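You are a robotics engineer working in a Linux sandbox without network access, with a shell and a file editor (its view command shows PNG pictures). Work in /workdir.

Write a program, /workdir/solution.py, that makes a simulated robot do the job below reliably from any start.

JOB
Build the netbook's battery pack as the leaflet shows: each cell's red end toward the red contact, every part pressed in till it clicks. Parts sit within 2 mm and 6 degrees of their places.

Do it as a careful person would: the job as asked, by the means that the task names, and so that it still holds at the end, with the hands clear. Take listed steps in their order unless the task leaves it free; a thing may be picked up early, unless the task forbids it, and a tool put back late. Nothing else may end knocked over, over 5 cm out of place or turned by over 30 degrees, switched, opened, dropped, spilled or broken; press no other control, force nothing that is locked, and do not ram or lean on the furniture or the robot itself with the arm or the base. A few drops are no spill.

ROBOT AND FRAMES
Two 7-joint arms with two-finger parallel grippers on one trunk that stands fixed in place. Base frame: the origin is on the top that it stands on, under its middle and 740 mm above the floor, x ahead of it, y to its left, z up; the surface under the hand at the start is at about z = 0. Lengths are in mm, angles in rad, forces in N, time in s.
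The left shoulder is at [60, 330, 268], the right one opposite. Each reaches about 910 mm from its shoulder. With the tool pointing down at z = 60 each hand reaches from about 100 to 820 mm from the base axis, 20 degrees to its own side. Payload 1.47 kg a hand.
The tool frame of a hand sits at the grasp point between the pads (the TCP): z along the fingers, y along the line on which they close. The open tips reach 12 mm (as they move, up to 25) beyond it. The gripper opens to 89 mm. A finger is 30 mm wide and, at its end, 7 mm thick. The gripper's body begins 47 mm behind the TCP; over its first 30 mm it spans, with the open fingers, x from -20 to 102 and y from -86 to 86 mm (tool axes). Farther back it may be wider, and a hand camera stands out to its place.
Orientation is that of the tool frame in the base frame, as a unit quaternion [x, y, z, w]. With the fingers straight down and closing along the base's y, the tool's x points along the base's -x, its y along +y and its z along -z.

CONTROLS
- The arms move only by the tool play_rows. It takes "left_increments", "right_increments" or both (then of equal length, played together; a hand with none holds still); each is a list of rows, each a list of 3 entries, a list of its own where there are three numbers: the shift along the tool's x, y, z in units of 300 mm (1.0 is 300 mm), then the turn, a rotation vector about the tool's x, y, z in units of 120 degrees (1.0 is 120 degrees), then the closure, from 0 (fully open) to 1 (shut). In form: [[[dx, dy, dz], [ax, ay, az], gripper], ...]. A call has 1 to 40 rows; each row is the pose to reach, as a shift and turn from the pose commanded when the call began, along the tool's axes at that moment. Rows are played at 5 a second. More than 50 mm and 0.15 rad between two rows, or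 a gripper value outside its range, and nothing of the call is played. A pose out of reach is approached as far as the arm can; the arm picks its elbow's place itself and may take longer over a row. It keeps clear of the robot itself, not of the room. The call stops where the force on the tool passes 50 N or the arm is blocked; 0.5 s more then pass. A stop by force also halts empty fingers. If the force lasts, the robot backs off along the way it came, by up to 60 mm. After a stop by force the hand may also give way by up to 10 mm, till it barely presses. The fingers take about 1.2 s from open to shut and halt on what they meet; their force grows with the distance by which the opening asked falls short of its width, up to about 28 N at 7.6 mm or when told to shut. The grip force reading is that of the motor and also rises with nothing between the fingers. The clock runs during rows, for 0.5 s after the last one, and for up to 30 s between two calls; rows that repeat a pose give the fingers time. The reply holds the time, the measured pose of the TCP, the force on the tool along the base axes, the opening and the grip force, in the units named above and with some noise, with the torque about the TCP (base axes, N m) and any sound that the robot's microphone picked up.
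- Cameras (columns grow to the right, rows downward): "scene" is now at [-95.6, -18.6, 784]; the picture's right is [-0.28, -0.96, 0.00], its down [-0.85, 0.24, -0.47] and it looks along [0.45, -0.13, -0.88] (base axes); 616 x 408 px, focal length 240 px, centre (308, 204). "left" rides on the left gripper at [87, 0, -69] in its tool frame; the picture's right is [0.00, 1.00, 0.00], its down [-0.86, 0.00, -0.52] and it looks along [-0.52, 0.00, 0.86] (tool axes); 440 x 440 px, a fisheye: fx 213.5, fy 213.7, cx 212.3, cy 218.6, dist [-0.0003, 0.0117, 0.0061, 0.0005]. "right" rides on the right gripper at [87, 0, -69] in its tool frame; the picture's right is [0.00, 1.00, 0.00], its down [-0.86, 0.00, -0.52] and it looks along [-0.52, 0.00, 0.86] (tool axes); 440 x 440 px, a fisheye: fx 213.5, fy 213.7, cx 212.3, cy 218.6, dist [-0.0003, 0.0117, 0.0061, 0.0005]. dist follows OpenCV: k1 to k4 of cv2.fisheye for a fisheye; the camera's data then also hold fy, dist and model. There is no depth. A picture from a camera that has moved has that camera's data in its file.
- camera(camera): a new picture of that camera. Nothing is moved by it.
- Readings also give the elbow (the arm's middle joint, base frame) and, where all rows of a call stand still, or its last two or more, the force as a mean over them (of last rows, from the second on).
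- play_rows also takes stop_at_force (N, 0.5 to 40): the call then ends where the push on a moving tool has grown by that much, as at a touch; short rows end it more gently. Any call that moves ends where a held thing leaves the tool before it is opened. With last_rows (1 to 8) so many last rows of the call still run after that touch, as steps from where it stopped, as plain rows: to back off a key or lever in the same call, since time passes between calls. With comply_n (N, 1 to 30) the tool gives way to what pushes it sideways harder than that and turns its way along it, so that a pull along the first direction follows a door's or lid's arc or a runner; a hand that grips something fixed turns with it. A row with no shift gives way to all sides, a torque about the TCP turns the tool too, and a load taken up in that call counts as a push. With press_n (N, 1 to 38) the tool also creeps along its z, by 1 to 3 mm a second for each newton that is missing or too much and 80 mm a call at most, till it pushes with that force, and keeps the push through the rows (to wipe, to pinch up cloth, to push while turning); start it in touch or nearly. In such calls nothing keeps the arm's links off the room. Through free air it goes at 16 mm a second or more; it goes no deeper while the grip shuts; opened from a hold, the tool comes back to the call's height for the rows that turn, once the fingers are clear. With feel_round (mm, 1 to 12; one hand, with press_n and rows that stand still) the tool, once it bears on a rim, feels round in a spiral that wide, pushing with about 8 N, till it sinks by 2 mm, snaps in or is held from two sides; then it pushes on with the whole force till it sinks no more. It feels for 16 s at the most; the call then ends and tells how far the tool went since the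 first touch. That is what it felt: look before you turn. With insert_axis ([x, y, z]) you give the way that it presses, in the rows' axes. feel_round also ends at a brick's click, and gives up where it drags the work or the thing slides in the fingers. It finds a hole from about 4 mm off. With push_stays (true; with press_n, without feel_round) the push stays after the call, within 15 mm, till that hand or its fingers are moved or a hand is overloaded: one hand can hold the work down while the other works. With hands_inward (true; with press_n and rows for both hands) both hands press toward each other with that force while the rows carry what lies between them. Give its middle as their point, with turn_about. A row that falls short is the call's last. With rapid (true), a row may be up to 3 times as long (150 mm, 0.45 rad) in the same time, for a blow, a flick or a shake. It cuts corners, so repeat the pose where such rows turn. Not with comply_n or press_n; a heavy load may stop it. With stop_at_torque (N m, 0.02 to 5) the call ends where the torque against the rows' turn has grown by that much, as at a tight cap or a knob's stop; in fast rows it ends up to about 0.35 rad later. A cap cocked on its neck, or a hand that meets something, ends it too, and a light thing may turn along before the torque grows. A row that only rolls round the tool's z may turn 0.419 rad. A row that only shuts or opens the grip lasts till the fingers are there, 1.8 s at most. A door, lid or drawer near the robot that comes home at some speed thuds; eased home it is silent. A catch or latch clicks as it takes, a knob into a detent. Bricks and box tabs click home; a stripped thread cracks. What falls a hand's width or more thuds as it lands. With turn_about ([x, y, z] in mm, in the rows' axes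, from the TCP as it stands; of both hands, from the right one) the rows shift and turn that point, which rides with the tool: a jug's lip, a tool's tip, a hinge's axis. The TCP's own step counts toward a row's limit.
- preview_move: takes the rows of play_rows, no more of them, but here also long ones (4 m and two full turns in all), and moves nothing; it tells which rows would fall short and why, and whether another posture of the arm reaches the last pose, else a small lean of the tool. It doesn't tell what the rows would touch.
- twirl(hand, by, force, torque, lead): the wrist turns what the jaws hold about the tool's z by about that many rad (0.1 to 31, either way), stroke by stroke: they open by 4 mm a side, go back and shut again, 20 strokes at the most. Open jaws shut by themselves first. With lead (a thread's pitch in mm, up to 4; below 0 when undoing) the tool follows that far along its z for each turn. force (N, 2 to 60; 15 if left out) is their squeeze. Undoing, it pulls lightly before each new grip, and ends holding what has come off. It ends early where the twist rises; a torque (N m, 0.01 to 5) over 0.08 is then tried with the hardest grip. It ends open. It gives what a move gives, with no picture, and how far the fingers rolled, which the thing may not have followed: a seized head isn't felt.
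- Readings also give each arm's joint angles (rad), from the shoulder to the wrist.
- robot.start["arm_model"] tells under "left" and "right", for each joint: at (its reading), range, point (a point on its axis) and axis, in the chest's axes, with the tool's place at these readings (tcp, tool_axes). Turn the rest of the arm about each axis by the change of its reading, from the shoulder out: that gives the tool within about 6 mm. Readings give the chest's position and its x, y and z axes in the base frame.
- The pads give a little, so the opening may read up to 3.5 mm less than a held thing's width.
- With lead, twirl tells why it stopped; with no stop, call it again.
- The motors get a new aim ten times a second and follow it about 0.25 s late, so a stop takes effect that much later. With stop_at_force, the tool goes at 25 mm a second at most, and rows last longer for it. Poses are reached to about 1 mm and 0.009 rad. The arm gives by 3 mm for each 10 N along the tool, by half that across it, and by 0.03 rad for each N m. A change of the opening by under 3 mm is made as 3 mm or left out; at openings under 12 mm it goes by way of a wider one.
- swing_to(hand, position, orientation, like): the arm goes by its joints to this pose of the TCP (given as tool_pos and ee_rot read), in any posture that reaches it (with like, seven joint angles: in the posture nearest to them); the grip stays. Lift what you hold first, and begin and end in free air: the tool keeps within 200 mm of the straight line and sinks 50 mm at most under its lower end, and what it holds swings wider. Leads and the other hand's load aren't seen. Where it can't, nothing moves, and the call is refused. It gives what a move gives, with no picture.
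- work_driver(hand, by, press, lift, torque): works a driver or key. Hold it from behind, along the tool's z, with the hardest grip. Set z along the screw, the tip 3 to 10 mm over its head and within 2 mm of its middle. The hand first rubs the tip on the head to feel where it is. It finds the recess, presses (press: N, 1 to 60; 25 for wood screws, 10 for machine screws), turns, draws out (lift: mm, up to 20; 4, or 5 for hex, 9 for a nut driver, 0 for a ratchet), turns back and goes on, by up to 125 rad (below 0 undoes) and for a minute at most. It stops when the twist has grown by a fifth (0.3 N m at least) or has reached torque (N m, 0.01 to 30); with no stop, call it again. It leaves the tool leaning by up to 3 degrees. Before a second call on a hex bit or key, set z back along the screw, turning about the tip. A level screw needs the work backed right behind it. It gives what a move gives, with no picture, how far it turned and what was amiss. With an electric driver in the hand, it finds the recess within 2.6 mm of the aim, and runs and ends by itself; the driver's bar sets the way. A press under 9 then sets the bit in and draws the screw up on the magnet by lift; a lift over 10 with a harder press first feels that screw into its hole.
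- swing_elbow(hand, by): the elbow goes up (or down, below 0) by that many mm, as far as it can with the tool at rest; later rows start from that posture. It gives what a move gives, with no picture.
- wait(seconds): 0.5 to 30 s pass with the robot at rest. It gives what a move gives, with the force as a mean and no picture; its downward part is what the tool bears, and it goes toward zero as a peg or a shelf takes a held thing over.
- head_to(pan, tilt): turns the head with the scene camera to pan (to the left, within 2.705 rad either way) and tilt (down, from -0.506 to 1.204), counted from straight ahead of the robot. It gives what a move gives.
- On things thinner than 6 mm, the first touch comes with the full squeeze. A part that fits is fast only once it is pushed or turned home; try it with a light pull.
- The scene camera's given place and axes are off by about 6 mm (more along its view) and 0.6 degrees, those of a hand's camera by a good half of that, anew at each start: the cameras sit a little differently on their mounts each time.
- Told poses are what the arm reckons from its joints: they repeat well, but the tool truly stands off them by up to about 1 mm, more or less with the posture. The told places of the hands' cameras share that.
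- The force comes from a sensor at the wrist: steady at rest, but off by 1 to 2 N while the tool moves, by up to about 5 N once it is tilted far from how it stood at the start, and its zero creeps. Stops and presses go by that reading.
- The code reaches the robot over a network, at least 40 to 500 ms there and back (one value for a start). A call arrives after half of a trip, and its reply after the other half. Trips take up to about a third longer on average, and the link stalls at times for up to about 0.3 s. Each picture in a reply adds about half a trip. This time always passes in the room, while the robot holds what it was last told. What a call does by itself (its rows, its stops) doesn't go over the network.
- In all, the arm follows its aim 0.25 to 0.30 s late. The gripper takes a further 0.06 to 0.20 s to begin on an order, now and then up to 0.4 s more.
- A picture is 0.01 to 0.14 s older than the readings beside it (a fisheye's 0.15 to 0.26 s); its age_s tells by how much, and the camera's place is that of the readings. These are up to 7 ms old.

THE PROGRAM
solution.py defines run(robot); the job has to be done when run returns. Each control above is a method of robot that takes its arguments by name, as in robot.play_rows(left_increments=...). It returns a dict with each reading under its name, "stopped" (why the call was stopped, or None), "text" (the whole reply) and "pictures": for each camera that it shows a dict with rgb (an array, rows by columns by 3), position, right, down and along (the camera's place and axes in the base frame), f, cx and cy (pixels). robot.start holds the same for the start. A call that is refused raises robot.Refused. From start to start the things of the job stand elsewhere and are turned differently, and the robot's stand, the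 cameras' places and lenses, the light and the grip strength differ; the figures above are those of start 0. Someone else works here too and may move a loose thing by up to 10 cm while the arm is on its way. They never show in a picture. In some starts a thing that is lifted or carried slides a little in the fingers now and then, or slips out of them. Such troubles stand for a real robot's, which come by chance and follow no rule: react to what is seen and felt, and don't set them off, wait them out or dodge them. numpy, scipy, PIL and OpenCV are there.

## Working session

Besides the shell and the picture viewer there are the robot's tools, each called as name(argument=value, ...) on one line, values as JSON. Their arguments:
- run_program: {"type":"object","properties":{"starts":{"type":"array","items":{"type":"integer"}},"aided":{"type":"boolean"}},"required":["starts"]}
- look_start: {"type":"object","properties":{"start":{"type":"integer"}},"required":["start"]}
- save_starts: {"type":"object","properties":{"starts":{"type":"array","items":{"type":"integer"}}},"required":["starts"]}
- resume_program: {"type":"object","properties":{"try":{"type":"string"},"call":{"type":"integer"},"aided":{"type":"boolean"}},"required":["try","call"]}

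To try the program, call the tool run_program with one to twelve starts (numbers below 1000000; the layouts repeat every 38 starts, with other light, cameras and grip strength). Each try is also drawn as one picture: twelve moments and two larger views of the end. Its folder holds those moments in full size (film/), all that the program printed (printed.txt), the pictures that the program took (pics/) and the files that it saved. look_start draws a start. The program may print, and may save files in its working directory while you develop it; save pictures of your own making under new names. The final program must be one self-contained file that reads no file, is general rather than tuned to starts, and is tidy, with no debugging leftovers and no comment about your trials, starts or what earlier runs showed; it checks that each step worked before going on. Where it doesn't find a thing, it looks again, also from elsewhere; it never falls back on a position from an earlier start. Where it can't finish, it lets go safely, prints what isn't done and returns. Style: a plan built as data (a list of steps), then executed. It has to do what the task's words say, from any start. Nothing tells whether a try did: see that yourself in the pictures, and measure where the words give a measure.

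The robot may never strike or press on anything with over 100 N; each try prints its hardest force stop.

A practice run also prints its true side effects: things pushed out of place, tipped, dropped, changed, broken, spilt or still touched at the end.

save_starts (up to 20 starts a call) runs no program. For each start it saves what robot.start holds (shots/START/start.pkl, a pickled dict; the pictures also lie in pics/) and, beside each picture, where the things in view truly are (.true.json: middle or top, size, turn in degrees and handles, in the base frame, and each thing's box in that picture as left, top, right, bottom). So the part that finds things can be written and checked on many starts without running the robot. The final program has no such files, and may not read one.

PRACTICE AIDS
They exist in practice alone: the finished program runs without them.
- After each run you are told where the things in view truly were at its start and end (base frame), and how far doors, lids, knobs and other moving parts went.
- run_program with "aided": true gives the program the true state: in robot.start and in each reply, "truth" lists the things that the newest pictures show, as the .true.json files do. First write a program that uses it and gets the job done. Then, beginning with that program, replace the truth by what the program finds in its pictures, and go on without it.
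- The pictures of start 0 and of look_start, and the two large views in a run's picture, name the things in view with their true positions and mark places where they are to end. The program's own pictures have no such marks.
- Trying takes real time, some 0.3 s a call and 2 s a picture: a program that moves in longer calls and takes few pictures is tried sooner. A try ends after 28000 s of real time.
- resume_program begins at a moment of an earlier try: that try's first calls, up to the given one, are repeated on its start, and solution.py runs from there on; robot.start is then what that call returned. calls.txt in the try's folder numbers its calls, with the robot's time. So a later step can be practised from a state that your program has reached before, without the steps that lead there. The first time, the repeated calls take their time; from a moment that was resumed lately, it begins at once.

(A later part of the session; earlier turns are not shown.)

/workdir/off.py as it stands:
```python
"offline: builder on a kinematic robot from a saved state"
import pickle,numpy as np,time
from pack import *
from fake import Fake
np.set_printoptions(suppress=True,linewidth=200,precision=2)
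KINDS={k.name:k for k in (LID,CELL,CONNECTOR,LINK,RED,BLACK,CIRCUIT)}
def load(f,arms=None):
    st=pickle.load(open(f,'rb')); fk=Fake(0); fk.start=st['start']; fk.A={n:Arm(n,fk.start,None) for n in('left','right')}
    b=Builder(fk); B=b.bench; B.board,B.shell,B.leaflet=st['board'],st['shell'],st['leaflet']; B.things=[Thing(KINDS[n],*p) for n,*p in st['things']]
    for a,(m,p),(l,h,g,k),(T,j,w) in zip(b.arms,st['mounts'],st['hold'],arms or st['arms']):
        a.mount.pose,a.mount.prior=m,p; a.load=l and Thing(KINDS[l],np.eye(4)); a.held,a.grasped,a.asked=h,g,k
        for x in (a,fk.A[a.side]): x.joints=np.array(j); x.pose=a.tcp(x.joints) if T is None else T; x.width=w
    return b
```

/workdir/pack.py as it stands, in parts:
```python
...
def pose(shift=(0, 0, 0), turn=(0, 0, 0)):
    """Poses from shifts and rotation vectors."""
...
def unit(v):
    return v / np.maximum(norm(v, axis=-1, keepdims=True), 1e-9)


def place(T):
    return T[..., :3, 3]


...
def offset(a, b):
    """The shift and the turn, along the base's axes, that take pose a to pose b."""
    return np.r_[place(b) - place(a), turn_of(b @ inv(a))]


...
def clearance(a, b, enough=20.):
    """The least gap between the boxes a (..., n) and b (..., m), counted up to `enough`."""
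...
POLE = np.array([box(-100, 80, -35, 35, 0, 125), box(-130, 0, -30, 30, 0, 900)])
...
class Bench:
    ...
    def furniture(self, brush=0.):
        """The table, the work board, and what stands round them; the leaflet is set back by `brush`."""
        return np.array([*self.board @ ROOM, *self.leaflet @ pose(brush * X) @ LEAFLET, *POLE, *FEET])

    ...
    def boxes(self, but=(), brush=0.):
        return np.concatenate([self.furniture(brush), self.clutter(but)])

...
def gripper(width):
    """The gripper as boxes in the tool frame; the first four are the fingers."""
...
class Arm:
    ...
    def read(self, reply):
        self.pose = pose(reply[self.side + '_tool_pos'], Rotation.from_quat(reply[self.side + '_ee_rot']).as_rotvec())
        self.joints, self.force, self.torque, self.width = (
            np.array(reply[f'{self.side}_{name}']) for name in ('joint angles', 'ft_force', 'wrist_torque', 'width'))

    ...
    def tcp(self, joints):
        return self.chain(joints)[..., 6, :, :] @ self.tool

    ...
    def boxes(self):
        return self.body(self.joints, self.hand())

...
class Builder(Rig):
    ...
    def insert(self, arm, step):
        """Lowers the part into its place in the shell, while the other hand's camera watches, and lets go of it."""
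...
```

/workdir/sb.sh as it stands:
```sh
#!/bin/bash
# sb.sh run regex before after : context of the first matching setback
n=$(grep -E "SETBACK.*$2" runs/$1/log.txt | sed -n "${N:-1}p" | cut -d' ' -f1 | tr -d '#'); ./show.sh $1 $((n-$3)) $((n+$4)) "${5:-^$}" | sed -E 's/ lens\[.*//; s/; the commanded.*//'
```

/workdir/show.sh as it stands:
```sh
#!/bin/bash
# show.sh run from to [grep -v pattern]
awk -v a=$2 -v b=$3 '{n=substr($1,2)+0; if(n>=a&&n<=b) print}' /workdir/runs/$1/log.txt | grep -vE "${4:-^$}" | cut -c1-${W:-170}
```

```bash
cd /workdir; W=210 ./sb.sh 043_start192 "blocked" 14 6; echo; grep "passed" runs/043_start194/log.txt | cut -c1-170
```

```text
#204 355s    rows l n1 d[0.0, -0.0, 0.0] a[0.0, 0.0, -0.0] feel None -> [380.3, 73.2, 76.5] F[0.1, -0.1, 0.4] w50.8 
#205 356s    swing l [380.0, 73.0, 101.0] q[0.7, 0.4, -0.0, 1.9, -0.0, 1.3, 2.3] dq0.00 w50.8 
#206 358s    swing l [406.0, 123.0, 74.0] q[1.4, 0.3, -0.6, 2.3, -0.5, 1.0, 2.4] dq0.04 w50.8 
#208 359s   pick sup [0.65, 0.47, 0.37] moved [0.0, -0.2, -0.3, 0.0, 0.0, 0.1] err[-0.0, -0.5, 0.8] true yaw-106.0 tilt90
#208 359s close_on left w41.0 gap5 cost6.5 tool [0.0, 26.2, -0.1] x[0.0, 0.5, 0.87] z[0.0, -0.87, 0.5]
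#209 361s    rows l n2 d[-1.2, -0.2, 27.7] a[0.2, 0.0, -0.0] feel 6 -> [411.4, 137.8, 51.1] F[0.1, 0.0, 0.4] w50.8 
#210 362s    rows l n1 d[-0.0, 0.2, -0.2] a[0.1, 0.0, -0.0] feel 6 -> [411.4, 137.7, 51.3] F[0.0, 0.0, 0.4] w50.8 
#211 363s    rows l n3 d[-0.1, 0.3, 13.2] a[0.3, 0.1, 0.1] feel 4 -> [414.9, 145.1, 40.8] F[0.1, -0.1, 0.4] w50.8 
#212 365s    rows l n1 d[0.0, 0.0, 0.0] a[-0.0, -0.0, 0.0] feel None -> [414.9, 144.5, 41.1] F[0.2, -0.5, 0.7] w40.4 
#213 367s    rows l n6 d[26.8, 0.7, -36.1] a[-0.0, -0.0, -0.0] feel None -> [414.5, 145.3, 85.6] F[0.0, -0.2, 0.4] w40.4 
#213 367s ===== black contact cpu 145
#213 367s hand_over left 
#214 368s    rows r n1 d[-0.0, 0.0, -0.0] a[-0.0, -0.0, 0.0] feel None -> [323.3, -330.2, 423.4] F[-0.5, 0.4, -0.3] w34.8 
#214 368s present left 
#215 370s    swing l [374.0, 145.0, 235.0] q[1.5, -0.2, -0.6, 2.2, -0.6, 1.5, 2.4] dq0.01 w40.4 
#215 370s REFUSED swing_to it found no way there; nothing moved [399.9, 158.6, 153.1] [-0.04, -0.07, 0.0, 2.6, 1.22, 1.17, -2.47]
#216 372s    swing l [334.0, 144.0, 386.0] q[1.7, -0.3, -0.6, 1.9, -0.6, 2.0, 2.3] dq0.11 w40.4 
#216 372s REFUSED swing_to it found no way there; nothing moved [399.9, 158.6, 153.1] [-0.04, -0.07, 0.0, 2.6, 1.22, 1.17, -2.47]
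#217 374s    swing l [295.0, 145.0, 536.0] q[1.7, -0.2, -0.5, 1.4, -0.7, 2.4, 2.1] dq0.17 w40.4 
#218 378s    swing l [400.0, 159.0, 153.0] q[-0.0, -0.1, 0.0, 2.6, 1.2, 1.2, -2.5] dq3.44 w40.4 stopped (left hand): the arm was blocked (forearm on something outside)
#218 378s SETBACK present the left arm was stopped: stopped (left hand): the arm was blocked (forearm on something outside)
#218 378s SETBACK hand_over the left arm was stopped: stopped (left hand): the arm was blocked (forearm on something outside)
#218 378s back_off 
#218 378s ===== black contact cpu 147
#218 378s hand_over left 
#219 379s    rows r n1 d[-0.0, -0.0, 0.0] a[-0.0, -0.0, 0.0] feel None -> [323.3, -330.2, 423.4] F[-0.2, 0.3, -0.3] w34.8 
#219 379s present left 
#219 379s REFUSED swing_to it found no way there; nothing moved [399.9, 158.6, 213.1] [-0.06, -0.23, 0.0, 2.58, 1.15, 1.25, -2.3]
#220 382s    swing l [290.0, 103.0, 631.0] q[0.8, -0.7, 0.2, 1.7, -0.4, 1.5, 0.7] dq0.05 w40.4 
#221 386s    swing l [400.0, 159.0, 213.0] q[-0.1, -0.2, 0.0, 2.6, 1.1, 1.3, -2.3] dq0.02 w40.4 
#222 388s    swing r [401.0, 94.0, 220.0] q[0.7, 0.0, 0.0, 2.3, 1.6, 0.7, -0.6] dq0.21 w34.8 

#518 919s    rows r n1 d[-0.1, -0.3, 1.5] a[0.1, 0.1, -0.3] feel None -> [346.6, -116.8, 56.9] F[-0.3, -0.5, 1.8] w0.0 stopped in row 1 (right hand): the force on the too
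```

View /workdir/runs/043_start195/film.png

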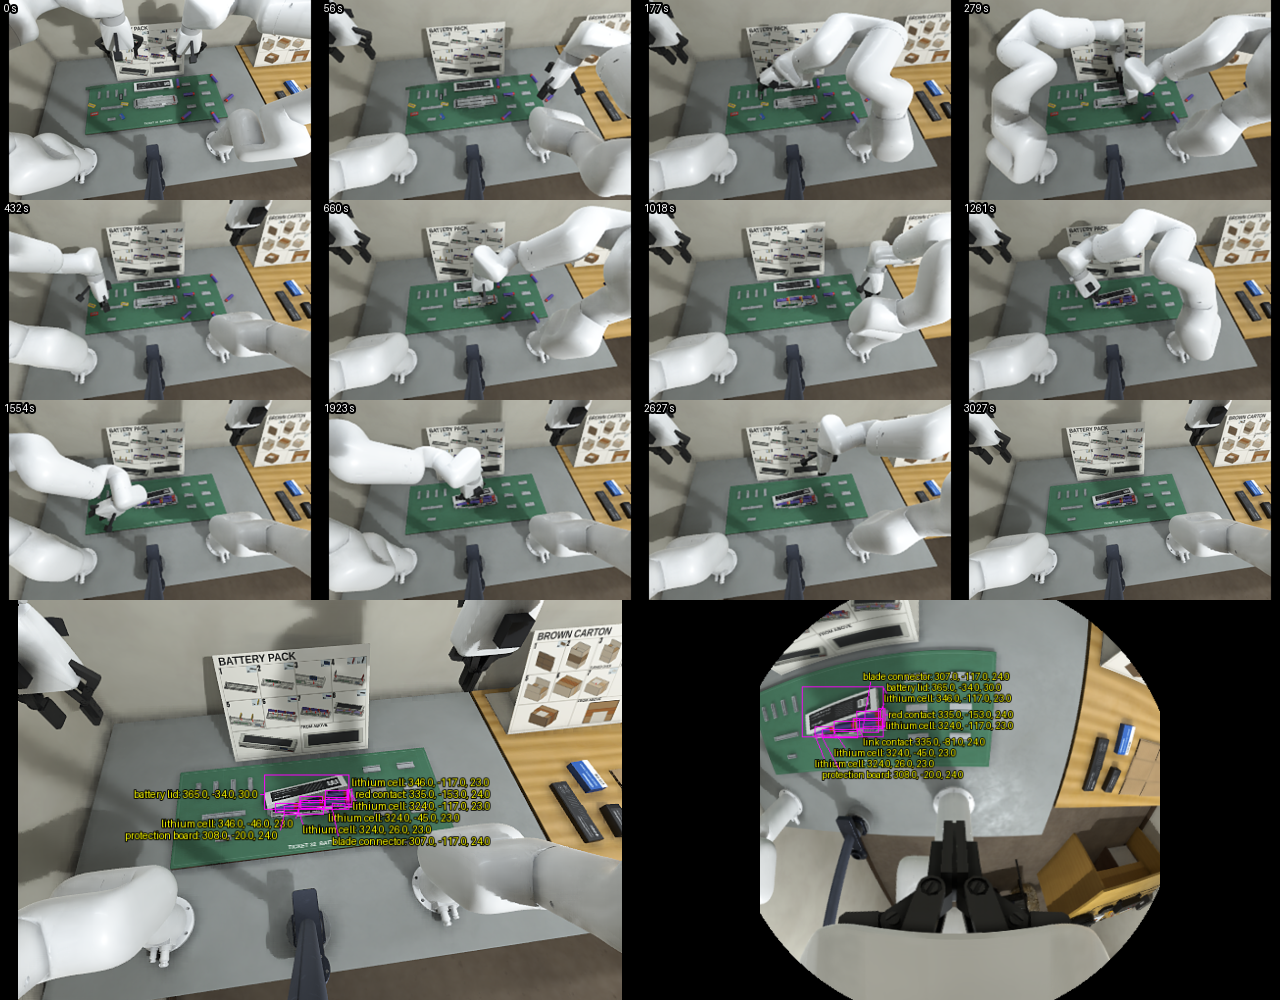

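```bash
cd /workdir; cat > /tmp/q.py <<'E'
import sys; sys.path.insert(0,'/workdir')
from off import *
b=load('runs/043_start192/state218.pkl'); a=b.arms[0]; print(a.joints,place(a.pose),a.pose[:3,2]); B=b.bench
print('leaflet',place(B.leaflet),'board',place(B.board))
body=a.boxes(); F=B.furniture()
print(np.array([[clearance(x[None],f[None],300) for f in F[:9]] for x in body[[1,2,3,4,5,14,15,16]]]).round())
print(np.array([clearance(x[None],b.arms[1].boxes(),300) for x in body]).round())
s=np.array([1.7,-0.2,-0.5,1.4,-0.7,2.4,2.1]); e=np.array([-0.04,-0.07,0,2.6,1.22,1.17,-2.47]); print((a.joints-s)/(e-s))
print(a.limits.T)
E
python3 /tmp/q.py; grep -h "swing" runs/0{39,42,43}_*/log.txt | grep -v REFUSED | python3 -c "
import sys,re,numpy as np
d=np.array([float(re.search(r'dq([\d.]+)',l).group(1)) for l in sys.stdin]); print(len(d),[(t,(d>t).sum()) for t in (.3,.5,1,2,3)])"; grep -h REFUSED runs/0{39,42,43}_*/log.txt | cut -d' ' -f3-12 | sort | uniq -c; grep -E "blocked" runs/0{26,31,39,42,43}_*/log.txt | grep -v SETBACK | cut -c1-200
```

```text
[ 0.87 -1.03  0.17  2.72 -0.48  0.92  0.97] [290.2 103.2 350.5] [ 0.68 -0.15 -0.71]
leaflet [512.63 -44.56  -0.  ] board [340.06 -44.98  -0.  ]
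[[202. 190. 300.  70. 300. 300. 300. 222. 176.]
 [300. 300. 300. -32. 300. 300. 300. 300. 300.]
 [300. 300. 300. -16. 300. 300. 300. 300. 279.]
 [300. 300. 300. 181. 300. 300. 300. 300. 132.]
 [300. 300. 300. 300. 300. 300. 300. 300.  73.]
 [300. 300. 300. 300. 300. 300. 300. 261. 150.]
 [300. 300. 300. 300. 300. 300. 300. 247. 161.]
 [300. 300. 300. 300. 300. 300. 300. 300. 235.]]
[300. 300. 300. 300. 300. 300. 300. 300. 300. 300. 300. 300. 289. 300. 299. 300. 300. 300.]
[ 0.48 -6.39  1.34  1.1   0.11  1.2   0.25]
[[-1.9  -1.87 -2.9   0.1  -2.9   0.3  -2.9 ]
 [ 1.9   1.91  2.9   3.01  2.9   2.96  2.9 ]]
6155 [(0.3, np.int64(37)), (0.5, np.int64(12)), (1, np.int64(5)), (2, np.int64(3)), (3, np.int64(2))]
      2 REFUSED swing_to it found no way there; nothing moved [103.8,
      1 REFUSED swing_to it found no way there; nothing moved [112.6,
      1 REFUSED swing_to it found no way there; nothing moved [164.2,
      8 REFUSED swing_to it found no way there; nothing moved [175.0,
     10 REFUSED swing_to it found no way there; nothing moved [175.2,
      5 REFUSED swing_to it found no way there; nothing moved [175.9,
      1 REFUSED swing_to it found no way there; nothing moved [212.5,
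      2 REFUSED swing_to it found no way there; nothing moved [246.1,
      2 REFUSED swing_to it found no way there; nothing moved [246.2,
      1 REFUSED swing_to it found no way there; nothing moved [255.9,
      1 REFUSED swing_to it found no way there; nothing moved [257.4,
      1 REFUSED swing_to it found no way there; nothing moved [270.9,
      1 REFUSED swing_to it found no way there; nothing moved [307.5,
      1 REFUSED swing_to it found no way there; nothing moved [307.7,
      1 REFUSED swing_to it found no way there; nothing moved [308.1,
      1 REFUSED swing_to it found no way there; nothing moved [314.2,
      1 REFUSED swing_to it found no way there; nothing moved [316.0,
      1 REFUSED swing_to it found no way there; nothing moved [321.1,
      1 REFUSED swing_to it found no way there; nothing moved [345.6,
      2 REFUSED swing_to it found no way there; nothing moved [346.3,
      1 REFUSED swing_to it found no way there; nothing moved [349.7,
      2 REFUSED swing_to it found no way there; nothing moved [349.8,
      4 REFUSED swing_to it found no way there; nothing moved [361.1,
      2 REFUSED swing_to it found no way there; nothing moved [364.6,
      6 REFUSED swing_to it found no way there; nothing moved [399.9,
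      2 REFUSED swing_to it found no way there; nothing moved [400.0,
      3 REFUSED swing_to it found no way there; nothing moved [400.1,
      3 REFUSED swing_to it found no way there; nothing moved [400.2,
      1 REFUSED swing_to it found no way there; nothing moved [400.3,
      1 REFUSED swing_to it found no way there; nothing moved [410.1,
      2 REFUSED swing_to it found no way there; nothing moved [425.7,
runs/043_start192/log.txt:#218 378s    swing l [400.0, 159.0, 153.0] q[-0.0, -0.1, 0.0, 2.6, 1.2, 1.2, -2.5] dq3.44 w40.4 stopped (left hand): the arm was blocked (forearm on something outside); the c
```

```bash
cd /workdir; cat > sw.py <<'E'
from off import *
import glob,re
b=load('runs/043_start192/state218.pkl'); A={'l':b.arms[0],'r':b.arms[1]}
ev=[]
for f in sorted(glob.glob('runs/03[19]_*/log.txt')+glob.glob('runs/04*_*/log.txt')):
    last={'l':None,'r':None}; pos={}; t0=0; lines=open(f).read().split('\n'); prevn=-9
    times={int(l.split()[0]):float(l.split()[1]) for l in open(f[:-7]+'calls.txt') if l[0].isdigit()}
    for l in lines:
        m=re.match(r'#(\d+) \d+s +swing ([lr]) (\[.*?\]) q(\[.*?\]) dq([\d.]+) w([\d.]+)',l)
        if m:
            n,h,p,q,dq=int(m[1]),m[2],np.array(eval(m[3])),np.array(eval(m[4])),float(m[5])
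            if last[h] is not None and n in times and n-1 in times: ev.append(dict(f=f[5:-8],n=n,h=h,s=last[h],e=q,dq=dq,dt=times[n]-times[n-1],kind='ok',back=n==prevn+1,other=last['lr'[h=='l']]))
            last[h]=q if dq<.2 else None; prevn=n; continue
        m=re.match(r'#(\d+) \d+s +rows ([lr]) n\d+ d(\[.*?\])',l)
        if m and norm(eval(m[3]))>50: last[m[2]]=None
        m=re.match(r'#(\d+) \d+s REFUSED swing_to .*moved (\[.*?\]) (\[.*?\])',l)
        if m:
            p,q=np.array(eval(m[2])),np.array(eval(m[3])); h=min(A,key=lambda h:norm(place(A[h].tcp(q))-p))
            if last[h] is not None: ev.append(dict(f=f[5:-8],n=int(m[1]),h=h,s=last[h],e=q,dq=0,dt=0,kind='REF',back=0,other=last['lr'[h=='l']]))
for e in ev:
    a=A[e['h']]; sh=np.linspace(0,1,30); P=e['s']+np.outer(sh,e['e']-e['s']); T=a.tcp(P); line=place(T)
    e['dev']=norm(line-line[0]-np.outer(sh,line[-1]-line[0]),axis=1).max(); e['sink']=line[[0,-1],2].min()-line[:,2].min(); e['span']=abs(e['e']-e['s']); e['up']=T[:,2,2].max()
    body=a.body(P,gripper(40)); e['self']=clearance(body[:,5:],body[:,:2],150).min(); e['pole']=clearance(body[:,1:],POLE,150).min()
    o=A['lr'[e['h']=='l']]; e['oth']=clearance(body[:,1:],o.body(e['other'],gripper(40)),150).min() if e['other'] is not None else -99
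pickle.dump(ev,open('/tmp/sw.pkl','wb')); print(len(ev))
E
python3 sw.py; cat > sw2.py <<'E'
import pickle,numpy as np
np.set_printoptions(suppress=True,linewidth=200,precision=1)
ev=pickle.load(open('/tmp/sw.pkl','rb')); seen=set()
for e in ev:
    k=(e['h'],tuple((e['s']*2).round()),tuple((e['e']*2).round()))
    if (e['kind']=='REF' or e['dq']>.5) and k not in seen:
        seen.add(k); print(e['f'][-3:],e['n'],e['kind'],e['h'],e['s'],e['e'],f"dq{e['dq']} dev{e['dev']:.0f} sink{e['sink']:.0f} self{e['self']:.0f} pole{e['pole']:.0f} oth{e['oth']:.0f} span{e['span'].max():.1f}")
ok=[e for e in ev if e['kind']=='ok']; S=np.array([e['span'].max() for e in ok]); print('ok spans',[(t,int((S>t).sum())) for t in (2,3,3.5,4,4.5,5)])
E
python3 sw2.py
```

```text
8931
114 657 ok l [ 1.  -0.   0.   2.6 -0.   0.6 -1.6] [ 1.6  0.8 -0.6  1.6  1.7  0.6  1.5] dq2.77 dev29 sink0 self150 pole22 oth103 span3.1
122 682 ok l [ 1.3  0.2  0.   2.2  0.1  0.9 -1.3] [ 1.5  0.  -0.6  2.3  0.   0.8  2.5] dq0.53 dev12 sink0 self150 pole32 oth34 span3.8
124 105 ok r [ 1.2 -0.1  0.   2.6 -0.   0.6 -0.3] [ 1.4  0.2  0.   2.1 -1.   1.   0.6] dq0.52 dev24 sink0 self150 pole41 oth30 span1.0
124 608 ok r [ 0.  -0.6  0.   2.   0.   1.8  0. ] [ 1.8 -1.1  0.   2.5 -1.   1.2  0.9] dq2.91 dev76 sink1 self150 pole55 oth39 span1.8
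130 438 REF r [ 0.  -0.6  0.   2.   0.   1.8  0. ] [ 0.  -1.2 -0.   1.5 -0.   1.8  0. ] dq0 dev55 sink0 self150 pole150 oth1 span0.6
132 64 REF l [ 0.7 -0.5  0.   2.7 -0.2  1.   2.2] [ 1.6  0.5 -0.6  2.   1.8  0.6 -0.4] dq0 dev53 sink0 self122 pole68 oth140 span2.6
132 64 REF l [ 0.7 -0.5  0.   2.7 -0.2  1.   2.2] [ 1.6  0.3 -0.6  2.   1.5  0.5 -0.2] dq0 dev41 sink0 self122 pole103 oth147 span2.4
132 626 ok r [-0.3 -0.1  0.   2.4  0.3  1.  -0.7] [ 0.8  0.   0.   2.5  0.   0.6 -0.8] dq0.52 dev46 sink0 self150 pole150 oth150 span1.1
138 417 ok r [ 1.2  0.1  0.   2.4  0.   0.6 -0.4] [ 0.7  0.2  0.   2.4  1.5  0.6 -2.3] dq1.81 dev23 sink4 self150 pole64 oth80 span1.9
149 84 REF r [ 1.5  0.2 -0.6  2.3  1.6  0.6 -0.8] [ 1.  -0.2  0.   2.5 -0.   0.8  2.6] dq0 dev48 sink0 self150 pole94 oth150 span3.4
171 82 REF r [ 0.5 -0.1  0.   2.5  1.2  0.8 -0.7] [ 1.6  0.1 -0.6  2.3  0.1  0.7  2.5] dq0 dev23 sink0 self150 pole150 oth150 span3.2
171 651 REF r [ 1.6  0.  -0.6  1.6  0.   1.5  2.6] [ 0.  -0.6  0.   1.   0.   1.6  0. ] dq0 dev155 sink0 self150 pole150 oth64 span2.6
174 263 REF l [ 0.5 -0.3  0.   2.8 -0.   0.6  2.1] [ 1.6  0.4 -0.6  2.   1.5  0.5 -1.7] dq0 dev36 sink0 self134 pole84 oth95 span3.8
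177 65 ok r [ 0.  -0.6  0.   2.   0.   1.8  0. ] [ 1.8 -1.  -0.6  2.2 -1.9  0.5 -1.4] dq0.85 dev166 sink0 self150 pole150 oth150 span1.9
177 69 ok r [ 1.8 -0.4 -0.6  2.7 -1.9  0.5 -1.4] [ 1.7 -1.  -0.5  2.2 -1.9  0.5 -1.4] dq0.7 dev79 sink0 self100 pole43 oth-1 span0.6
177 335 ok l [ 1.1 -0.2  0.   2.9  2.3  0.4 -1.1] [ 1.1 -0.8  0.   2.4  2.3  0.4 -1.1] dq2.91 dev81 sink0 self44 pole56 oth132 span0.6
177 410 ok l [ 0.2 -0.4  0.   2.9 -0.   0.6  0.4] [ 0.7  0.3  0.6  2.2 -1.7  0.7  2.1] dq0.66 dev104 sink0 self102 pole61 oth47 span1.7
177 571 REF r [ 0.3  0.1  0.6  2.2 -0.8  0.6 -1.6] [ 0.  -0.6  0.   2.   0.   1.8  0. ] dq0 dev131 sink0 self150 pole150 oth150 span1.6
177 747 REF l [ 0.2  0.1  0.6  2.5 -1.7  0.6  2.3] [ 0.8 -0.2  0.   2.6  1.   1.  -2.3] dq0 dev111 sink22 self150 pole86 oth150 span4.6
177 747 REF l [ 0.2  0.1  0.6  2.5 -1.7  0.6  2.3] [ 0.8 -0.4  0.   2.6  0.9  1.1 -2. ] dq0 dev117 sink0 self137 pole90 oth150 span4.3
177 748 REF l [ 0.2 -0.5  0.6  2.3 -0.4  0.7  1. ] [ 0.8  0.1  0.   2.6  1.1  0.9 -2.5] dq0 dev45 sink0 self150 pole81 oth150 span3.5
178 70 REF l [ 0.2  0.2  0.   2.4  1.1  1.5 -1. ] [0.3 0.5 0.  1.8 0.2 1.6 1.7] dq0 dev23 sink0 self150 pole150 oth150 span2.7
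178 71 REF l [ 0.1 -0.3  0.   2.5  1.1  1.7 -0.7] [0.3 0.5 0.  1.8 0.2 1.6 1.7] dq0 dev15 sink0 self139 pole150 oth150 span2.4
179 451 REF l [ 0.4 -0.1  0.   2.6 -0.3  0.8  2.3] [ 0.  -0.1  0.   2.6  1.1  1.1 -2.3] dq0 dev52 sink3 self150 pole150 oth150 span4.6
179 452 REF l [ 0.5 -0.5 -0.   2.5 -0.2  1.3  2.2] [ 0.  -0.1  0.   2.6  1.1  1.1 -2.3] dq0 dev56 sink0 self135 pole150 oth150 span4.5
181 73 REF l [-0.1  0.2 -0.   2.4  0.9  1.6 -1.1] [-0.1  0.1  0.   2.4  0.3  1.4  1.8] dq0 dev13 sink0 self147 pole150 oth150 span2.9
181 313 REF l [ 0.5 -0.1 -0.1  2.5 -0.   0.7  2.1] [-0.2  0.   0.   2.6  0.9  1.  -2.5] dq0 dev31 sink6 self150 pole150 oth150 span4.6
181 374 REF l [-0.2 -0.3  0.   2.9  0.   0.6  1.6] [-0.2 -0.1  0.   2.6  0.9  1.1 -2.4] dq0 dev28 sink0 self102 pole150 oth150 span4.0
182 436 ok r [ 0.  -0.6  0.   2.   0.   1.8  0. ] [ 1.5  0.2 -0.6  2.3  0.2  0.7  2.3] dq1.66 dev85 sink0 self150 pole150 oth150 span2.3
182 616 ok r [-0.1 -0.3  0.   2.8 -0.   0.9 -1.6] [ 0.8 -0.   0.   2.5 -0.   0.7  2.4] dq3.53 dev44 sink0 self106 pole150 oth150 span4.0
183 191 REF l [ 0.2 -0.3 -0.   2.7 -0.   0.7  2.1] [-0.2 -0.2  0.   2.8  0.9  1.  -2.5] dq0 dev33 sink9 self116 pole150 oth150 span4.6
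183 192 REF l [ 0.2 -0.4 -0.   2.6 -0.   1.   2.1] [-0.2 -0.2  0.   2.8  0.9  1.  -2.5] dq0 dev23 sink0 self116 pole150 oth150 span4.6
184 66 ok r [ 0.  -0.6  0.   2.   0.   1.8  0. ] [ 1.9 -1.3 -0.6  2.3 -1.7  0.7 -2.2] dq1.38 dev119 sink0 self150 pole150 oth150 span2.2
184 70 ok r [ 1.9 -0.7 -0.6  2.8 -1.7  0.7 -2.2] [ 1.8 -1.3 -0.5  2.3 -1.7  0.6 -2.1] dq0.94 dev77 sink0 self83 pole54 oth68 span0.6
185 138 REF l [ 0.3  0.2  0.   2.4  1.2  1.4 -1. ] [0.4 0.4 0.  2.  0.3 1.5 1.8] dq0 dev24 sink0 self150 pole150 oth150 span2.8
185 139 REF l [ 0.2 -0.2  0.1  2.4  1.2  1.6 -0.6] [0.4 0.4 0.  2.  0.3 1.5 1.8] dq0 dev16 sink0 self150 pole150 oth150 span2.4
185 203 REF r [ 1.4 -0.5  0.   2.4 -0.8  0.9  2.8] [ 1.2  0.   0.   2.6 -1.8  0.5 -2.4] dq0 dev39 sink0 self150 pole2 oth53 span5.2
185 203 REF r [ 1.4 -0.5  0.   2.4 -0.8  0.9  2.8] [ 1.2 -0.2  0.   2.6 -1.4  0.5 -2.8] dq0 dev23 sink0 self146 pole2 oth69 span5.5
185 204 REF r [ 1.4 -0.2  0.1  1.3 -0.6  1.5  2.4] [ 1.2  0.   0.   2.6 -1.8  0.5 -2.4] dq0 dev138 sink0 self150 pole-1 oth28 span4.8
185 204 REF r [ 1.4 -0.2  0.1  1.3 -0.6  1.5  2.4] [ 1.2 -0.2  0.   2.6 -1.4  0.5 -2.8] dq0 dev105 sink0 self146 pole-1 oth43 span5.2
185 204 REF r [ 1.4 -0.2  0.1  1.3 -0.6  1.5  2.4] [ 1.3 -0.4  0.1  1.9 -1.1  1.  -0. ] dq0 dev18 sink0 self150 pole-1 oth112 span2.4
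185 325 REF l [0.2 0.1 0.  2.4 0.  0.6 1.2] [ 0.3 -0.   0.   2.6  1.3  0.8 -2.3] dq0 dev20 sink4 self150 pole150 oth150 span3.5
186 583 REF l [ 0.8  0.7  0.6  1.4 -0.1  1.1  0.3] [ 0.9  0.8  0.6  1.5 -0.2  0.9  0.3] dq0 dev3 sink0 self150 pole122 oth3 span0.2
186 584 REF l [ 0.8  0.6  0.6  1.2 -0.1  1.4  0.2] [ 0.9  0.8  0.6  1.5 -0.2  0.9  0.3] dq0 dev14 sink0 self150 pole122 oth3 span0.5
186 585 REF l [ 0.9  0.7  0.6  0.8 -0.1  1.6  0.3] [ 0.9  0.8  0.6  1.5 -0.2  0.9  0.3] dq0 dev28 sink0 self150 pole118 oth3 span0.7
186 587 REF l [ 0.9  0.1  0.6  0.7 -0.1  1.6  0.3] [ 0.9  0.8  0.6  1.5 -0.2  0.9  0.3] dq0 dev111 sink0 self150 pole66 oth3 span0.8
186 588 REF l [ 0.9  0.9  1.2  0.7 -0.6  1.7 -2.6] [ 0.6  1.2  1.2  1.4 -0.9  1.1 -2.5] dq0 dev36 sink0 self150 pole109 oth3 span0.7
186 589 REF l [ 0.6  0.9  1.1  0.7 -0.6  1.7 -2.6] [ 0.6  1.2  1.2  1.4 -0.9  1.1 -2.5] dq0 dev42 sink0 self150 pole150 oth6 span0.7
186 590 REF l [ 0.6  0.6  1.   0.6 -0.5  1.7 -2.7] [ 0.6  1.2  1.2  1.4 -0.9  1.1 -2.5] dq0 dev81 sink0 self150 pole150 oth6 span0.8
186 592 REF l [ 0.5  0.4  1.1  0.9 -0.7  1.4 -2.6] [ 0.6  1.2  1.2  1.4 -0.9  1.1 -2.5] dq0 dev81 sink0 self150 pole134 oth6 span0.8
186 592 REF l [ 0.5  0.4  1.1  0.9 -0.7  1.4 -2.6] [ 0.9  0.8  0.6  1.5 -0.2  0.9  1.9] dq0 dev65 sink0 self150 pole120 oth6 span4.5
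186 614 REF l [ 0.9  0.2  0.6  1.  -0.2  0.9  0.3] [ 0.9  0.8  0.6  1.5 -0.2  0.9  0.3] dq0 dev83 sink0 self150 pole77 oth0 span0.6
186 616 REF l [ 0.7 -0.   0.6  1.1  0.1  1.   0.2] [ 0.9  0.8  0.6  1.5 -0.2  0.9  0.3] dq0 dev98 sink0 self150 pole88 oth3 span0.8
186 617 REF l [ 0.5 -0.2  0.6  1.   0.4  1.2  0.1] [ 0.9  0.8  0.6  1.5 -0.2  0.9  0.3] dq0 dev150 sink0 self150 pole49 oth3 span1.0
186 617 REF l [ 0.5 -0.2  0.6  1.   0.4  1.2  0.1] [ 0.6  1.2  1.2  1.4 -0.9  1.1 -2.5] dq0 dev161 sink0 self150 pole49 oth6 span2.6
186 618 REF l [ 0.5  0.2  0.9  1.1 -0.3  1.2 -1.2] [ 0.6  1.2  1.2  1.4 -0.9  1.1 -2.5] dq0 dev80 sink0 self150 pole119 oth6 span1.3
186 619 REF l [ 0.6  0.1  0.9  0.9 -0.3  1.5 -1.2] [ 0.6  1.2  1.2  1.4 -0.9  1.1 -2.5] dq0 dev113 sink0 self150 pole64 oth6 span1.3
186 620 REF l [ 0.6  0.4  1.   1.  -0.6  1.3 -1.8] [ 0.6  1.2  1.2  1.4 -0.9  1.1 -2.5] dq0 dev68 sink0 self150 pole118 oth6 span0.8
186 621 REF l [ 0.7  0.3  1.   0.7 -0.6  1.6 -1.9] [ 0.6  1.2  1.2  1.4 -0.9  1.1 -2.5] dq0 dev108 sink0 self150 pole83 oth6 span0.9
186 621 REF l [ 0.7  0.3  1.   0.7 -0.6  1.6 -1.9] [ 0.9  0.8  0.6  1.5 -0.2  0.9  0.3] dq0 dev86 sink0 self150 pole83 oth4 span2.2
186 622 REF l [ 0.7  0.   1.   0.6 -0.6  1.6 -1.9] [ 0.9  0.8  0.6  1.5 -0.2  0.9  0.3] dq0 dev149 sink0 self150 pole2 oth4 span2.2
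186 623 REF l [ 0.8  0.1  0.8  0.9 -0.4  1.2 -0.8] [ 0.9  0.8  0.6  1.5 -0.2  0.9  0.3] dq0 dev100 sink0 self150 pole19 oth4 span1.1
186 624 REF l [ 0.8  0.2  0.7  1.1 -0.3  1.1 -0.2] [ 0.9  0.8  0.6  1.5 -0.2  0.9  0.3] dq0 dev62 sink0 self150 pole80 oth5 span0.6
188 74 REF l [ 0.3 -0.2  0.   2.4  1.2  1.6 -0.6] [0.4 0.4 0.  2.  0.3 1.5 1.8] dq0 dev21 sink0 self150 pole150 oth150 span2.4
189 364 REF l [0.3 0.1 0.  2.4 0.  0.6 1.4] [ 0.4  0.   0.   2.5  1.4  0.7 -2.3] dq0 dev19 sink4 self150 pole150 oth150 span3.7
190 350 ok l [ 0.  -0.   0.   2.6  0.   0.6  1.8] [ 1.3 -0.   0.   2.6  0.   0.6  1.8] dq0.69 dev73 sink0 self150 pole18 oth129 span1.3
190 368 REF l [ 1.2 -0.2  0.   2.7 -0.   0.6 -0.4] [ 0.7  0.2  0.6  2.4 -1.7  0.6  2.2] dq0 dev34 sink5 self150 pole31 oth81 span2.6
191 92 REF l [ 1.2 -0.3  0.   2.8 -0.4  0.8  2.3] [-0.1 -0.5  0.   2.5  0.4  1.8 -1.1] dq0 dev64 sink0 self40 pole57 oth150 span3.4
192 93 REF r [ 0.6 -0.5 -0.   2.   1.5  1.3  2.1] [ 0.5  0.3  0.6  2.1 -1.6  0.5  0.3] dq0 dev162 sink0 self150 pole131 oth101 span3.1
192 93 REF r [ 0.6 -0.5 -0.   2.   1.5  1.3  2.1] [ 0.5  0.2  0.6  2.1 -1.3  0.5  0. ] dq0 dev143 sink0 self150 pole142 oth78 span2.8
192 94 REF r [ 0.7 -0.4 -0.   1.5  1.4  1.3  2.5] [ 0.5  0.3  0.6  2.1 -1.6  0.5  0.3] dq0 dev175 sink0 self150 pole128 oth85 span3.0
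192 94 REF r [ 0.7 -0.4 -0.   1.5  1.4  1.3  2.5] [ 0.5  0.2  0.6  2.1 -1.3  0.5  0. ] dq0 dev150 sink0 self150 pole128 oth48 span2.7
192 94 REF r [ 0.7 -0.4 -0.   1.5  1.4  1.3  2.5] [ 0.6 -0.   0.6  2.1 -0.9  0.6 -0.2] dq0 dev117 sink0 self150 pole104 oth19 span2.7
192 215 REF l [ 1.5 -0.2 -0.6  2.2 -0.6  1.5  2.4] [-0.  -0.1  0.   2.6  1.2  1.2 -2.5] dq0 dev102 sink0 self150 pole150 oth150 span4.9
192 216 REF l [ 1.7 -0.3 -0.6  1.9 -0.6  2.   2.3] [-0.  -0.1  0.   2.6  1.2  1.2 -2.5] dq0 dev111 sink0 self150 pole150 oth150 span4.8
192 218 ok l [ 1.7 -0.2 -0.5  1.4 -0.7  2.4  2.1] [-0.  -0.1  0.   2.6  1.2  1.2 -2.5] dq3.44 dev102 sink0 self150 pole137 oth150 span4.6
192 408 REF l [ 0.5 -0.1  0.   2.5 -0.7  0.9  2.2] [-0.1 -0.1  0.   2.6  1.2  1.2 -2.5] dq0 dev100 sink41 self150 pole150 oth150 span4.7
192 409 REF l [ 0.6 -0.5  0.   2.4 -0.5  1.3  2. ] [-0.1 -0.1  0.   2.6  1.2  1.2 -2.5] dq0 dev87 sink0 self150 pole150 oth150 span4.5
192 410 REF l [ 0.7 -0.6  0.   2.1 -0.5  1.8  1.9] [-0.1 -0.1  0.   2.6  1.2  1.2 -2.5] dq0 dev92 sink0 self150 pole150 oth150 span4.4
193 66 ok l [ 0.3 -0.1 -0.   2.5  0.   0.7  0.5] [0.4 0.1 0.  2.5 1.3 1.4 0.5] dq0.61 dev61 sink27 self150 pole150 oth150 span1.3
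193 401 REF r [1.2 0.3 0.  2.2 0.  0.7 1.7] [ 1.2  0.1  0.   2.5 -1.7  0.5 -2.4] dq0 dev33 sink0 self150 pole37 oth64 span4.1
193 505 REF l [ 0.  -0.6  0.   2.   0.   1.8  0. ] [ 1.5  0.7 -1.2  1.6  0.8  1.8 -1.4] dq0 dev50 sink0 self150 pole53 oth29 span1.5
193 534 REF l [ 0.9  0.1  0.6  2.3 -0.8  0.8 -1.1] [ 1.5  0.3  0.   2.2 -0.3  0.7 -1.4] dq0 dev5 sink0 self150 pole17 oth7 span0.6
193 535 REF l [ 1.2  0.1 -0.   2.3  0.5  1.  -0.8] [ 1.5  0.3  0.   2.2 -0.3  0.7 -1.4] dq0 dev23 sink0 self150 pole9 oth8 span0.8
193 543 REF l [ 1.5  0.3  0.   2.2 -0.3  0.7 -1.4] [ 1.6  0.2 -0.1  2.2 -0.3  0.8 -1.4] dq0 dev1 sink0 self150 pole16 oth2 span0.1
194 82 REF r [ 1.4  0.3 -0.6  2.2  1.6  0.6 -0.5] [ 1.5 -0.1 -0.6  2.4 -0.1  0.9  2.5] dq0 dev42 sink0 self150 pole143 oth150 span3.0
195 85 REF r [ 1.4  0.3 -0.6  2.2  1.6  0.6 -0.5] [ 1.5 -0.  -0.6  2.5 -0.   0.7  2.5] dq0 dev27 sink0 self150 pole143 oth150 span3.0
196 70 REF l [-0.  -0.   0.   2.4  1.   1.7  2.2] [ 0.6 -0.   0.   2.6  1.6  0.6 -0.8] dq0 dev37 sink0 self144 pole150 oth150 span3.0
196 377 REF l [ 0.3 -0.2  0.1  2.7 -0.8  0.8  2.2] [-0.2 -0.   0.   2.6  1.1  1.3 -2.5] dq0 dev106 sink30 self138 pole150 oth150 span4.7
196 378 REF l [ 0.4 -0.6  0.1  2.5 -0.5  1.3  1.9] [-0.2 -0.   0.   2.6  1.1  1.3 -2.5] dq0 dev85 sink0 self123 pole150 oth150 span4.4
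196 379 REF l [ 0.5 -0.7  0.1  2.2 -0.5  1.8  1.8] [-0.2 -0.   0.   2.6  1.1  1.3 -2.5] dq0 dev83 sink0 self115 pole150 oth150 span4.3
ok spans [(2, 1732), (3, 281), (3.5, 182), (4, 99), (4.5, 26), (5, 1)]
```

```bash
cd /workdir; python3 - <<'E'
s=open('sw.py').read()
s=s.replace("    for l in lines:\n","    hold=None\n    for l in lines:\n        m=re.match(r'#\\d+ \\d+s (present|insert|inspect|lay_down) ([lr])',l)\n        if m: hold=m[2]\n        if '=====' in l or ' press ' in l: hold=None\n")
s=s.replace("kind='ok',","kind='ok',hold=hold==h,").replace("kind='REF',","kind='REF',hold=hold==h,")
s=s.replace("    body=a.body(P","    U=T[:,2,:3]; ang=lambda a,b:np.degrees(np.arccos(np.clip(a@b,-1,1))); e['tilt0']=ang(U,U[0]).max(); e['tiltE']=ang(U[-1],U[0]); e['tiltM']=np.minimum(ang(U,U[0]),ang(U,U[-1])).max(); e['tiltS']=(ang(U,U[0])+ang(U,U[-1])).max()-e['tiltE']\n    body=a.body(P")
open('sw.py','w').write(s)
E
python3 sw.py; cat > sw2.py <<'E'
import pickle,numpy as np
np.set_printoptions(suppress=True,linewidth=200,precision=0)
ev=pickle.load(open('/tmp/sw.pkl','rb'))
for hold in (0,1):
  for k in ('ok','REF'): print(hold,k,sum(e['hold']==hold and e['kind']==k for e in ev))
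H=[e for e in ev if e['hold'] and e['oth']>15 and e['pole']>15]
for key in ('tilt0','tiltM','tiltS'):
    for k in ('ok','REF'):
        v=np.array([e[key]-(e['tiltE'] if key=='tilt0' else 0) for e in H if e['kind']==k]); print(key,k,len(v),np.quantile(v,[0,.05,.25,.5,.75,.9,.95,.99,1]))
seen=set()
for e in sorted(H,key=lambda e:-e['tiltM']):
    k=(e['kind'],round(e['tiltM']/3),round(e['tiltE']/10))
    if (e['kind']=='REF' or e['tiltM']>30) and k not in seen:
        seen.add(k); print(e['f'][-3:],e['n'],e['kind'],*(f"{x}{e[x]:.0f}" for x in ('tiltM','tilt0','tiltE','tiltS')),f"dt{e['dt']:.1f} span{e['span'].max():.1f} dq{e['dq']}")
E
python3 sw2.py | head -90
```

```text
8931
0 ok 7517
0 REF 30
1 ok 1336
1 REF 48
tilt0 ok 1279 [-0.  0.  0.  0.  0.  1.  4.  8. 48.]
tilt0 REF 42 [ 0.  0.  0.  2. 28. 48. 50. 57. 58.]
tiltM ok 1279 [ 0.  0.  2.  7. 24. 29. 35. 46. 76.]
tiltM REF 42 [29. 31. 36. 50. 70. 72. 74. 82. 85.]
tiltS ok 1279 [ -0.   0.   0.   1.   5.  14.  20.  37. 139.]
tiltS REF 42 [ 19.  22.  27.  43.  99. 114. 119. 134. 140.]
192 94 REF tiltM85 tilt0122 tiltE72 tiltS119 dt0.0 span2.7 dq0
192 94 REF tiltM79 tilt0120 tiltE72 tiltS114 dt0.0 span2.7 dq0
193 96 ok tiltM76 tilt0121 tiltE120 tiltS34 dt7.0 span3.4 dq0.06
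196 70 REF tiltM75 tilt0121 tiltE120 tiltS33 dt0.0 span3.0 dq0
192 94 REF tiltM74 tilt0118 tiltE72 tiltS108 dt0.0 span3.0 dq0
181 75 ok tiltM72 tilt0119 tiltE119 tiltS28 dt4.6 span2.6 dq0.0
188 73 REF tiltM72 tilt0116 tiltE116 tiltS29 dt0.0 span2.8 dq0
192 216 REF tiltM71 tilt071 tiltE23 tiltS140 dt0.0 span4.8 dq0
178 71 REF tiltM70 tilt0118 tiltE118 tiltS25 dt0.0 span2.4 dq0
192 218 ok tiltM70 tilt070 tiltE21 tiltS139 dt4.2 span4.6 dq3.44
192 93 REF tiltM69 tilt0109 tiltE70 tiltS96 dt0.0 span2.8 dq0
188 76 ok tiltM69 tilt0122 tiltE122 tiltS20 dt3.8 span2.0 dq0.02
178 73 ok tiltM66 tilt0114 tiltE114 tiltS21 dt4.6 span2.0 dq0.01
192 93 REF tiltM64 tilt0107 tiltE71 tiltS87 dt0.0 span3.1 dq0
192 215 REF tiltM63 tilt063 tiltE26 tiltS126 dt0.0 span4.9 dq0
163 70 ok tiltM63 tilt0120 tiltE120 tiltS7 dt4.0 span1.9 dq0.13
122 74 ok tiltM58 tilt094 tiltE94 tiltS25 dt4.6 span2.5 dq0.01
177 747 REF tiltM58 tilt059 tiltE1 tiltS117 dt0.0 span4.6 dq0
177 747 REF tiltM55 tilt056 tiltE1 tiltS111 dt0.0 span4.3 dq0
196 379 REF tiltM55 tilt055 tiltE27 tiltS109 dt0.0 span4.3 dq0
192 408 REF tiltM51 tilt051 tiltE30 tiltS102 dt0.0 span4.7 dq0
196 381 ok tiltM51 tilt051 tiltE32 tiltS100 dt5.9 span4.2 dq0.04
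132 66 ok tiltM51 tilt062 tiltE50 tiltS54 dt4.3 span2.6 dq0.07
192 87 ok tiltM51 tilt077 tiltE77 tiltS26 dt3.7 span1.5 dq0.03
196 378 REF tiltM49 tilt049 tiltE30 tiltS98 dt0.0 span4.4 dq0
191 92 REF tiltM47 tilt049 tiltE46 tiltS57 dt0.0 span3.4 dq0
192 412 ok tiltM45 tilt045 tiltE32 tiltS90 dt5.6 span4.3 dq0.05
191 94 ok tiltM44 tilt048 tiltE45 tiltS48 dt4.7 span3.3 dq0.04
192 409 REF tiltM44 tilt044 tiltE34 tiltS88 dt0.0 span4.5 dq0
179 454 ok tiltM43 tilt043 tiltE42 tiltS78 dt5.9 span4.6 dq0.02
124 65 ok tiltM42 tilt053 tiltE53 tiltS38 dt5.1 span3.6 dq0.0
163 140 ok tiltM42 tilt065 tiltE60 tiltS29 dt4.2 span1.8 dq0.03
192 95 ok tiltM42 tilt075 tiltE75 tiltS9 dt3.9 span1.1 dq0.02
163 64 ok tiltM40 tilt077 tiltE77 tiltS4 dt2.0 span1.1 dq0.03
132 64 REF tiltM40 tilt044 tiltE43 tiltS40 dt0.0 span2.6 dq0
193 401 REF tiltM39 tilt048 tiltE48 tiltS45 dt0.0 span4.1 dq0
193 402 ok tiltM39 tilt049 tiltE49 tiltS42 dt7.4 span4.5 dq0.03
138 520 ok tiltM39 tilt045 tiltE45 tiltS46 dt5.3 span3.3 dq0.04
183 65 ok tiltM38 tilt073 tiltE73 tiltS3 dt2.3 span1.0 dq0.08
171 64 ok tiltM37 tilt075 tiltE75 tiltS1 dt2.4 span1.2 dq0.06
181 376 ok tiltM37 tilt046 tiltE46 tiltS38 dt5.3 span3.9 dq0.04
177 64 ok tiltM37 tilt071 tiltE71 tiltS4 dt2.2 span1.0 dq0.02
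192 426 ok tiltM37 tilt061 tiltE58 tiltS21 dt4.3 span1.7 dq0.04
149 84 REF tiltM36 tilt057 tiltE46 tiltS34 dt0.0 span3.4 dq0
132 64 REF tiltM36 tilt043 tiltE43 tiltS33 dt0.0 span2.4 dq0
192 221 ok tiltM35 tilt035 tiltE14 tiltS70 dt4.2 span3.0 dq0.02
196 327 ok tiltM34 tilt051 tiltE47 tiltS24 dt4.6 span2.7 dq0.05
166 79 ok tiltM34 tilt070 tiltE70 tiltS0 dt2.4 span1.3 dq0.06
181 129 ok tiltM34 tilt057 tiltE57 tiltS14 dt4.5 span2.6 dq0.03
138 66 ok tiltM34 tilt042 tiltE42 tiltS37 dt7.5 span4.0 dq0.03
171 82 REF tiltM33 tilt054 tiltE47 tiltS26 dt0.0 span3.2 dq0
177 748 REF tiltM33 tilt034 tiltE1 tiltS66 dt0.0 span3.5 dq0
177 750 ok tiltM32 tilt032 tiltE6 tiltS59 dt4.6 span3.3 dq0.14
189 364 REF tiltM31 tilt045 tiltE45 tiltS25 dt0.0 span3.7 dq0
175 87 ok tiltM31 tilt051 tiltE45 tiltS24 dt3.9 span2.8 dq0.02
177 293 ok tiltM31 tilt057 tiltE57 tiltS5 dt2.8 span1.0 dq0.01
132 202 ok tiltM31 tilt049 tiltE47 tiltS18 dt3.4 span1.7 dq0.04
```

```bash
cd /workdir; cat > sw3.py <<'E'
from off import *
ev=pickle.load(open('/tmp/sw.pkl','rb')); b=load('runs/043_start192/state218.pkl'); A={'l':b.arms[0],'r':b.arms[1]}
H=[e for e in ev if e['hold'] and e['oth']>15 and e['pole']>15]; sh=np.linspace(0,1,30)
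for e in H:
    T=A[e['h']].tcp(e['s']+np.outer(sh,e['e']-e['s'])); U=T[:,2,:3]; w=offset(T[0],T[-1])[3:]; S=pose(turn=np.outer(sh,w))@T[0]
    ang=lambda a,b:np.degrees(np.arccos(np.clip((a*b).sum(-1),-1,1)))
    e['slerp']=ang(U,S[:,2,:3]).max(); V=unit(U[0]+np.outer(sh,U[-1]-U[0])); e['lerp']=ang(U,V).max(); e['arc']=ang(U[:,None],V[None]).min(1).max()
    e['zdev']=ang(T[:,None,:3,2],unit(T[0,:3,2]+np.outer(sh,T[-1,:3,2]-T[0,:3,2]))[None]).min(1).max()
for key in ('slerp','lerp','arc','zdev','tiltM'):
    r=np.array([e[key] for e in H if e['kind']=='REF']); o=np.array([e[key] for e in H if e['kind']=='ok']); print(key,'REF',np.sort(r)[:8].round(),'ok above min REF',(o>r.min()).sum(),'ok top',np.sort(o)[-14:].round())
# durations
for hold in (0,1):
    K=[e for e in ev if e['kind']=='ok' and e['hold']==hold and e['back'] and e['dt']>0]; sp=np.array([e['span'].max() for e in K]); dt=np.array([e['dt'] for e in K]); c=np.polyfit(sp,dt,1); res=dt-np.polyval(c,sp); print(hold,len(K),c,np.quantile(res,[.05,.5,.9,.99,1]))
E
python3 sw3.py
```

```text
slerp REF [14. 16. 17. 18. 18. 19. 19. 19.] ok above min REF 157 ok top [ 52.  53.  53.  53.  57.  58.  59.  59.  60.  60.  73.  77.  98. 100.]
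lerp REF [23. 25. 28. 29. 30. 31. 32. 34.] ok above min REF 83 ok top [44. 46. 47. 48. 48. 52. 52. 56. 58. 59. 64. 65. 65. 79.]
arc REF [22. 23. 23. 24. 26. 26. 28. 28.] ok above min REF 74 ok top [40. 42. 43. 45. 45. 47. 48. 51. 52. 52. 55. 63. 63. 70.]
zdev REF [1. 1. 1. 1. 2. 3. 3. 3.] ok above min REF 748 ok top [23. 23. 23. 24. 24. 26. 27. 27. 30. 32. 33. 36. 42. 64.]
tiltM REF [29. 30. 31. 31. 33. 33. 33. 33.] ok above min REF 126 ok top [45. 51. 51. 51. 58. 63. 66. 68. 69. 70. 71. 72. 75. 76.]
0 3163 [0.67 3.01] [-2.04 -1.11  0.09 28.3  29.09]
1 719 [1.14 1.12] [-0.39 -0.08  0.49  1.35  3.94]
```

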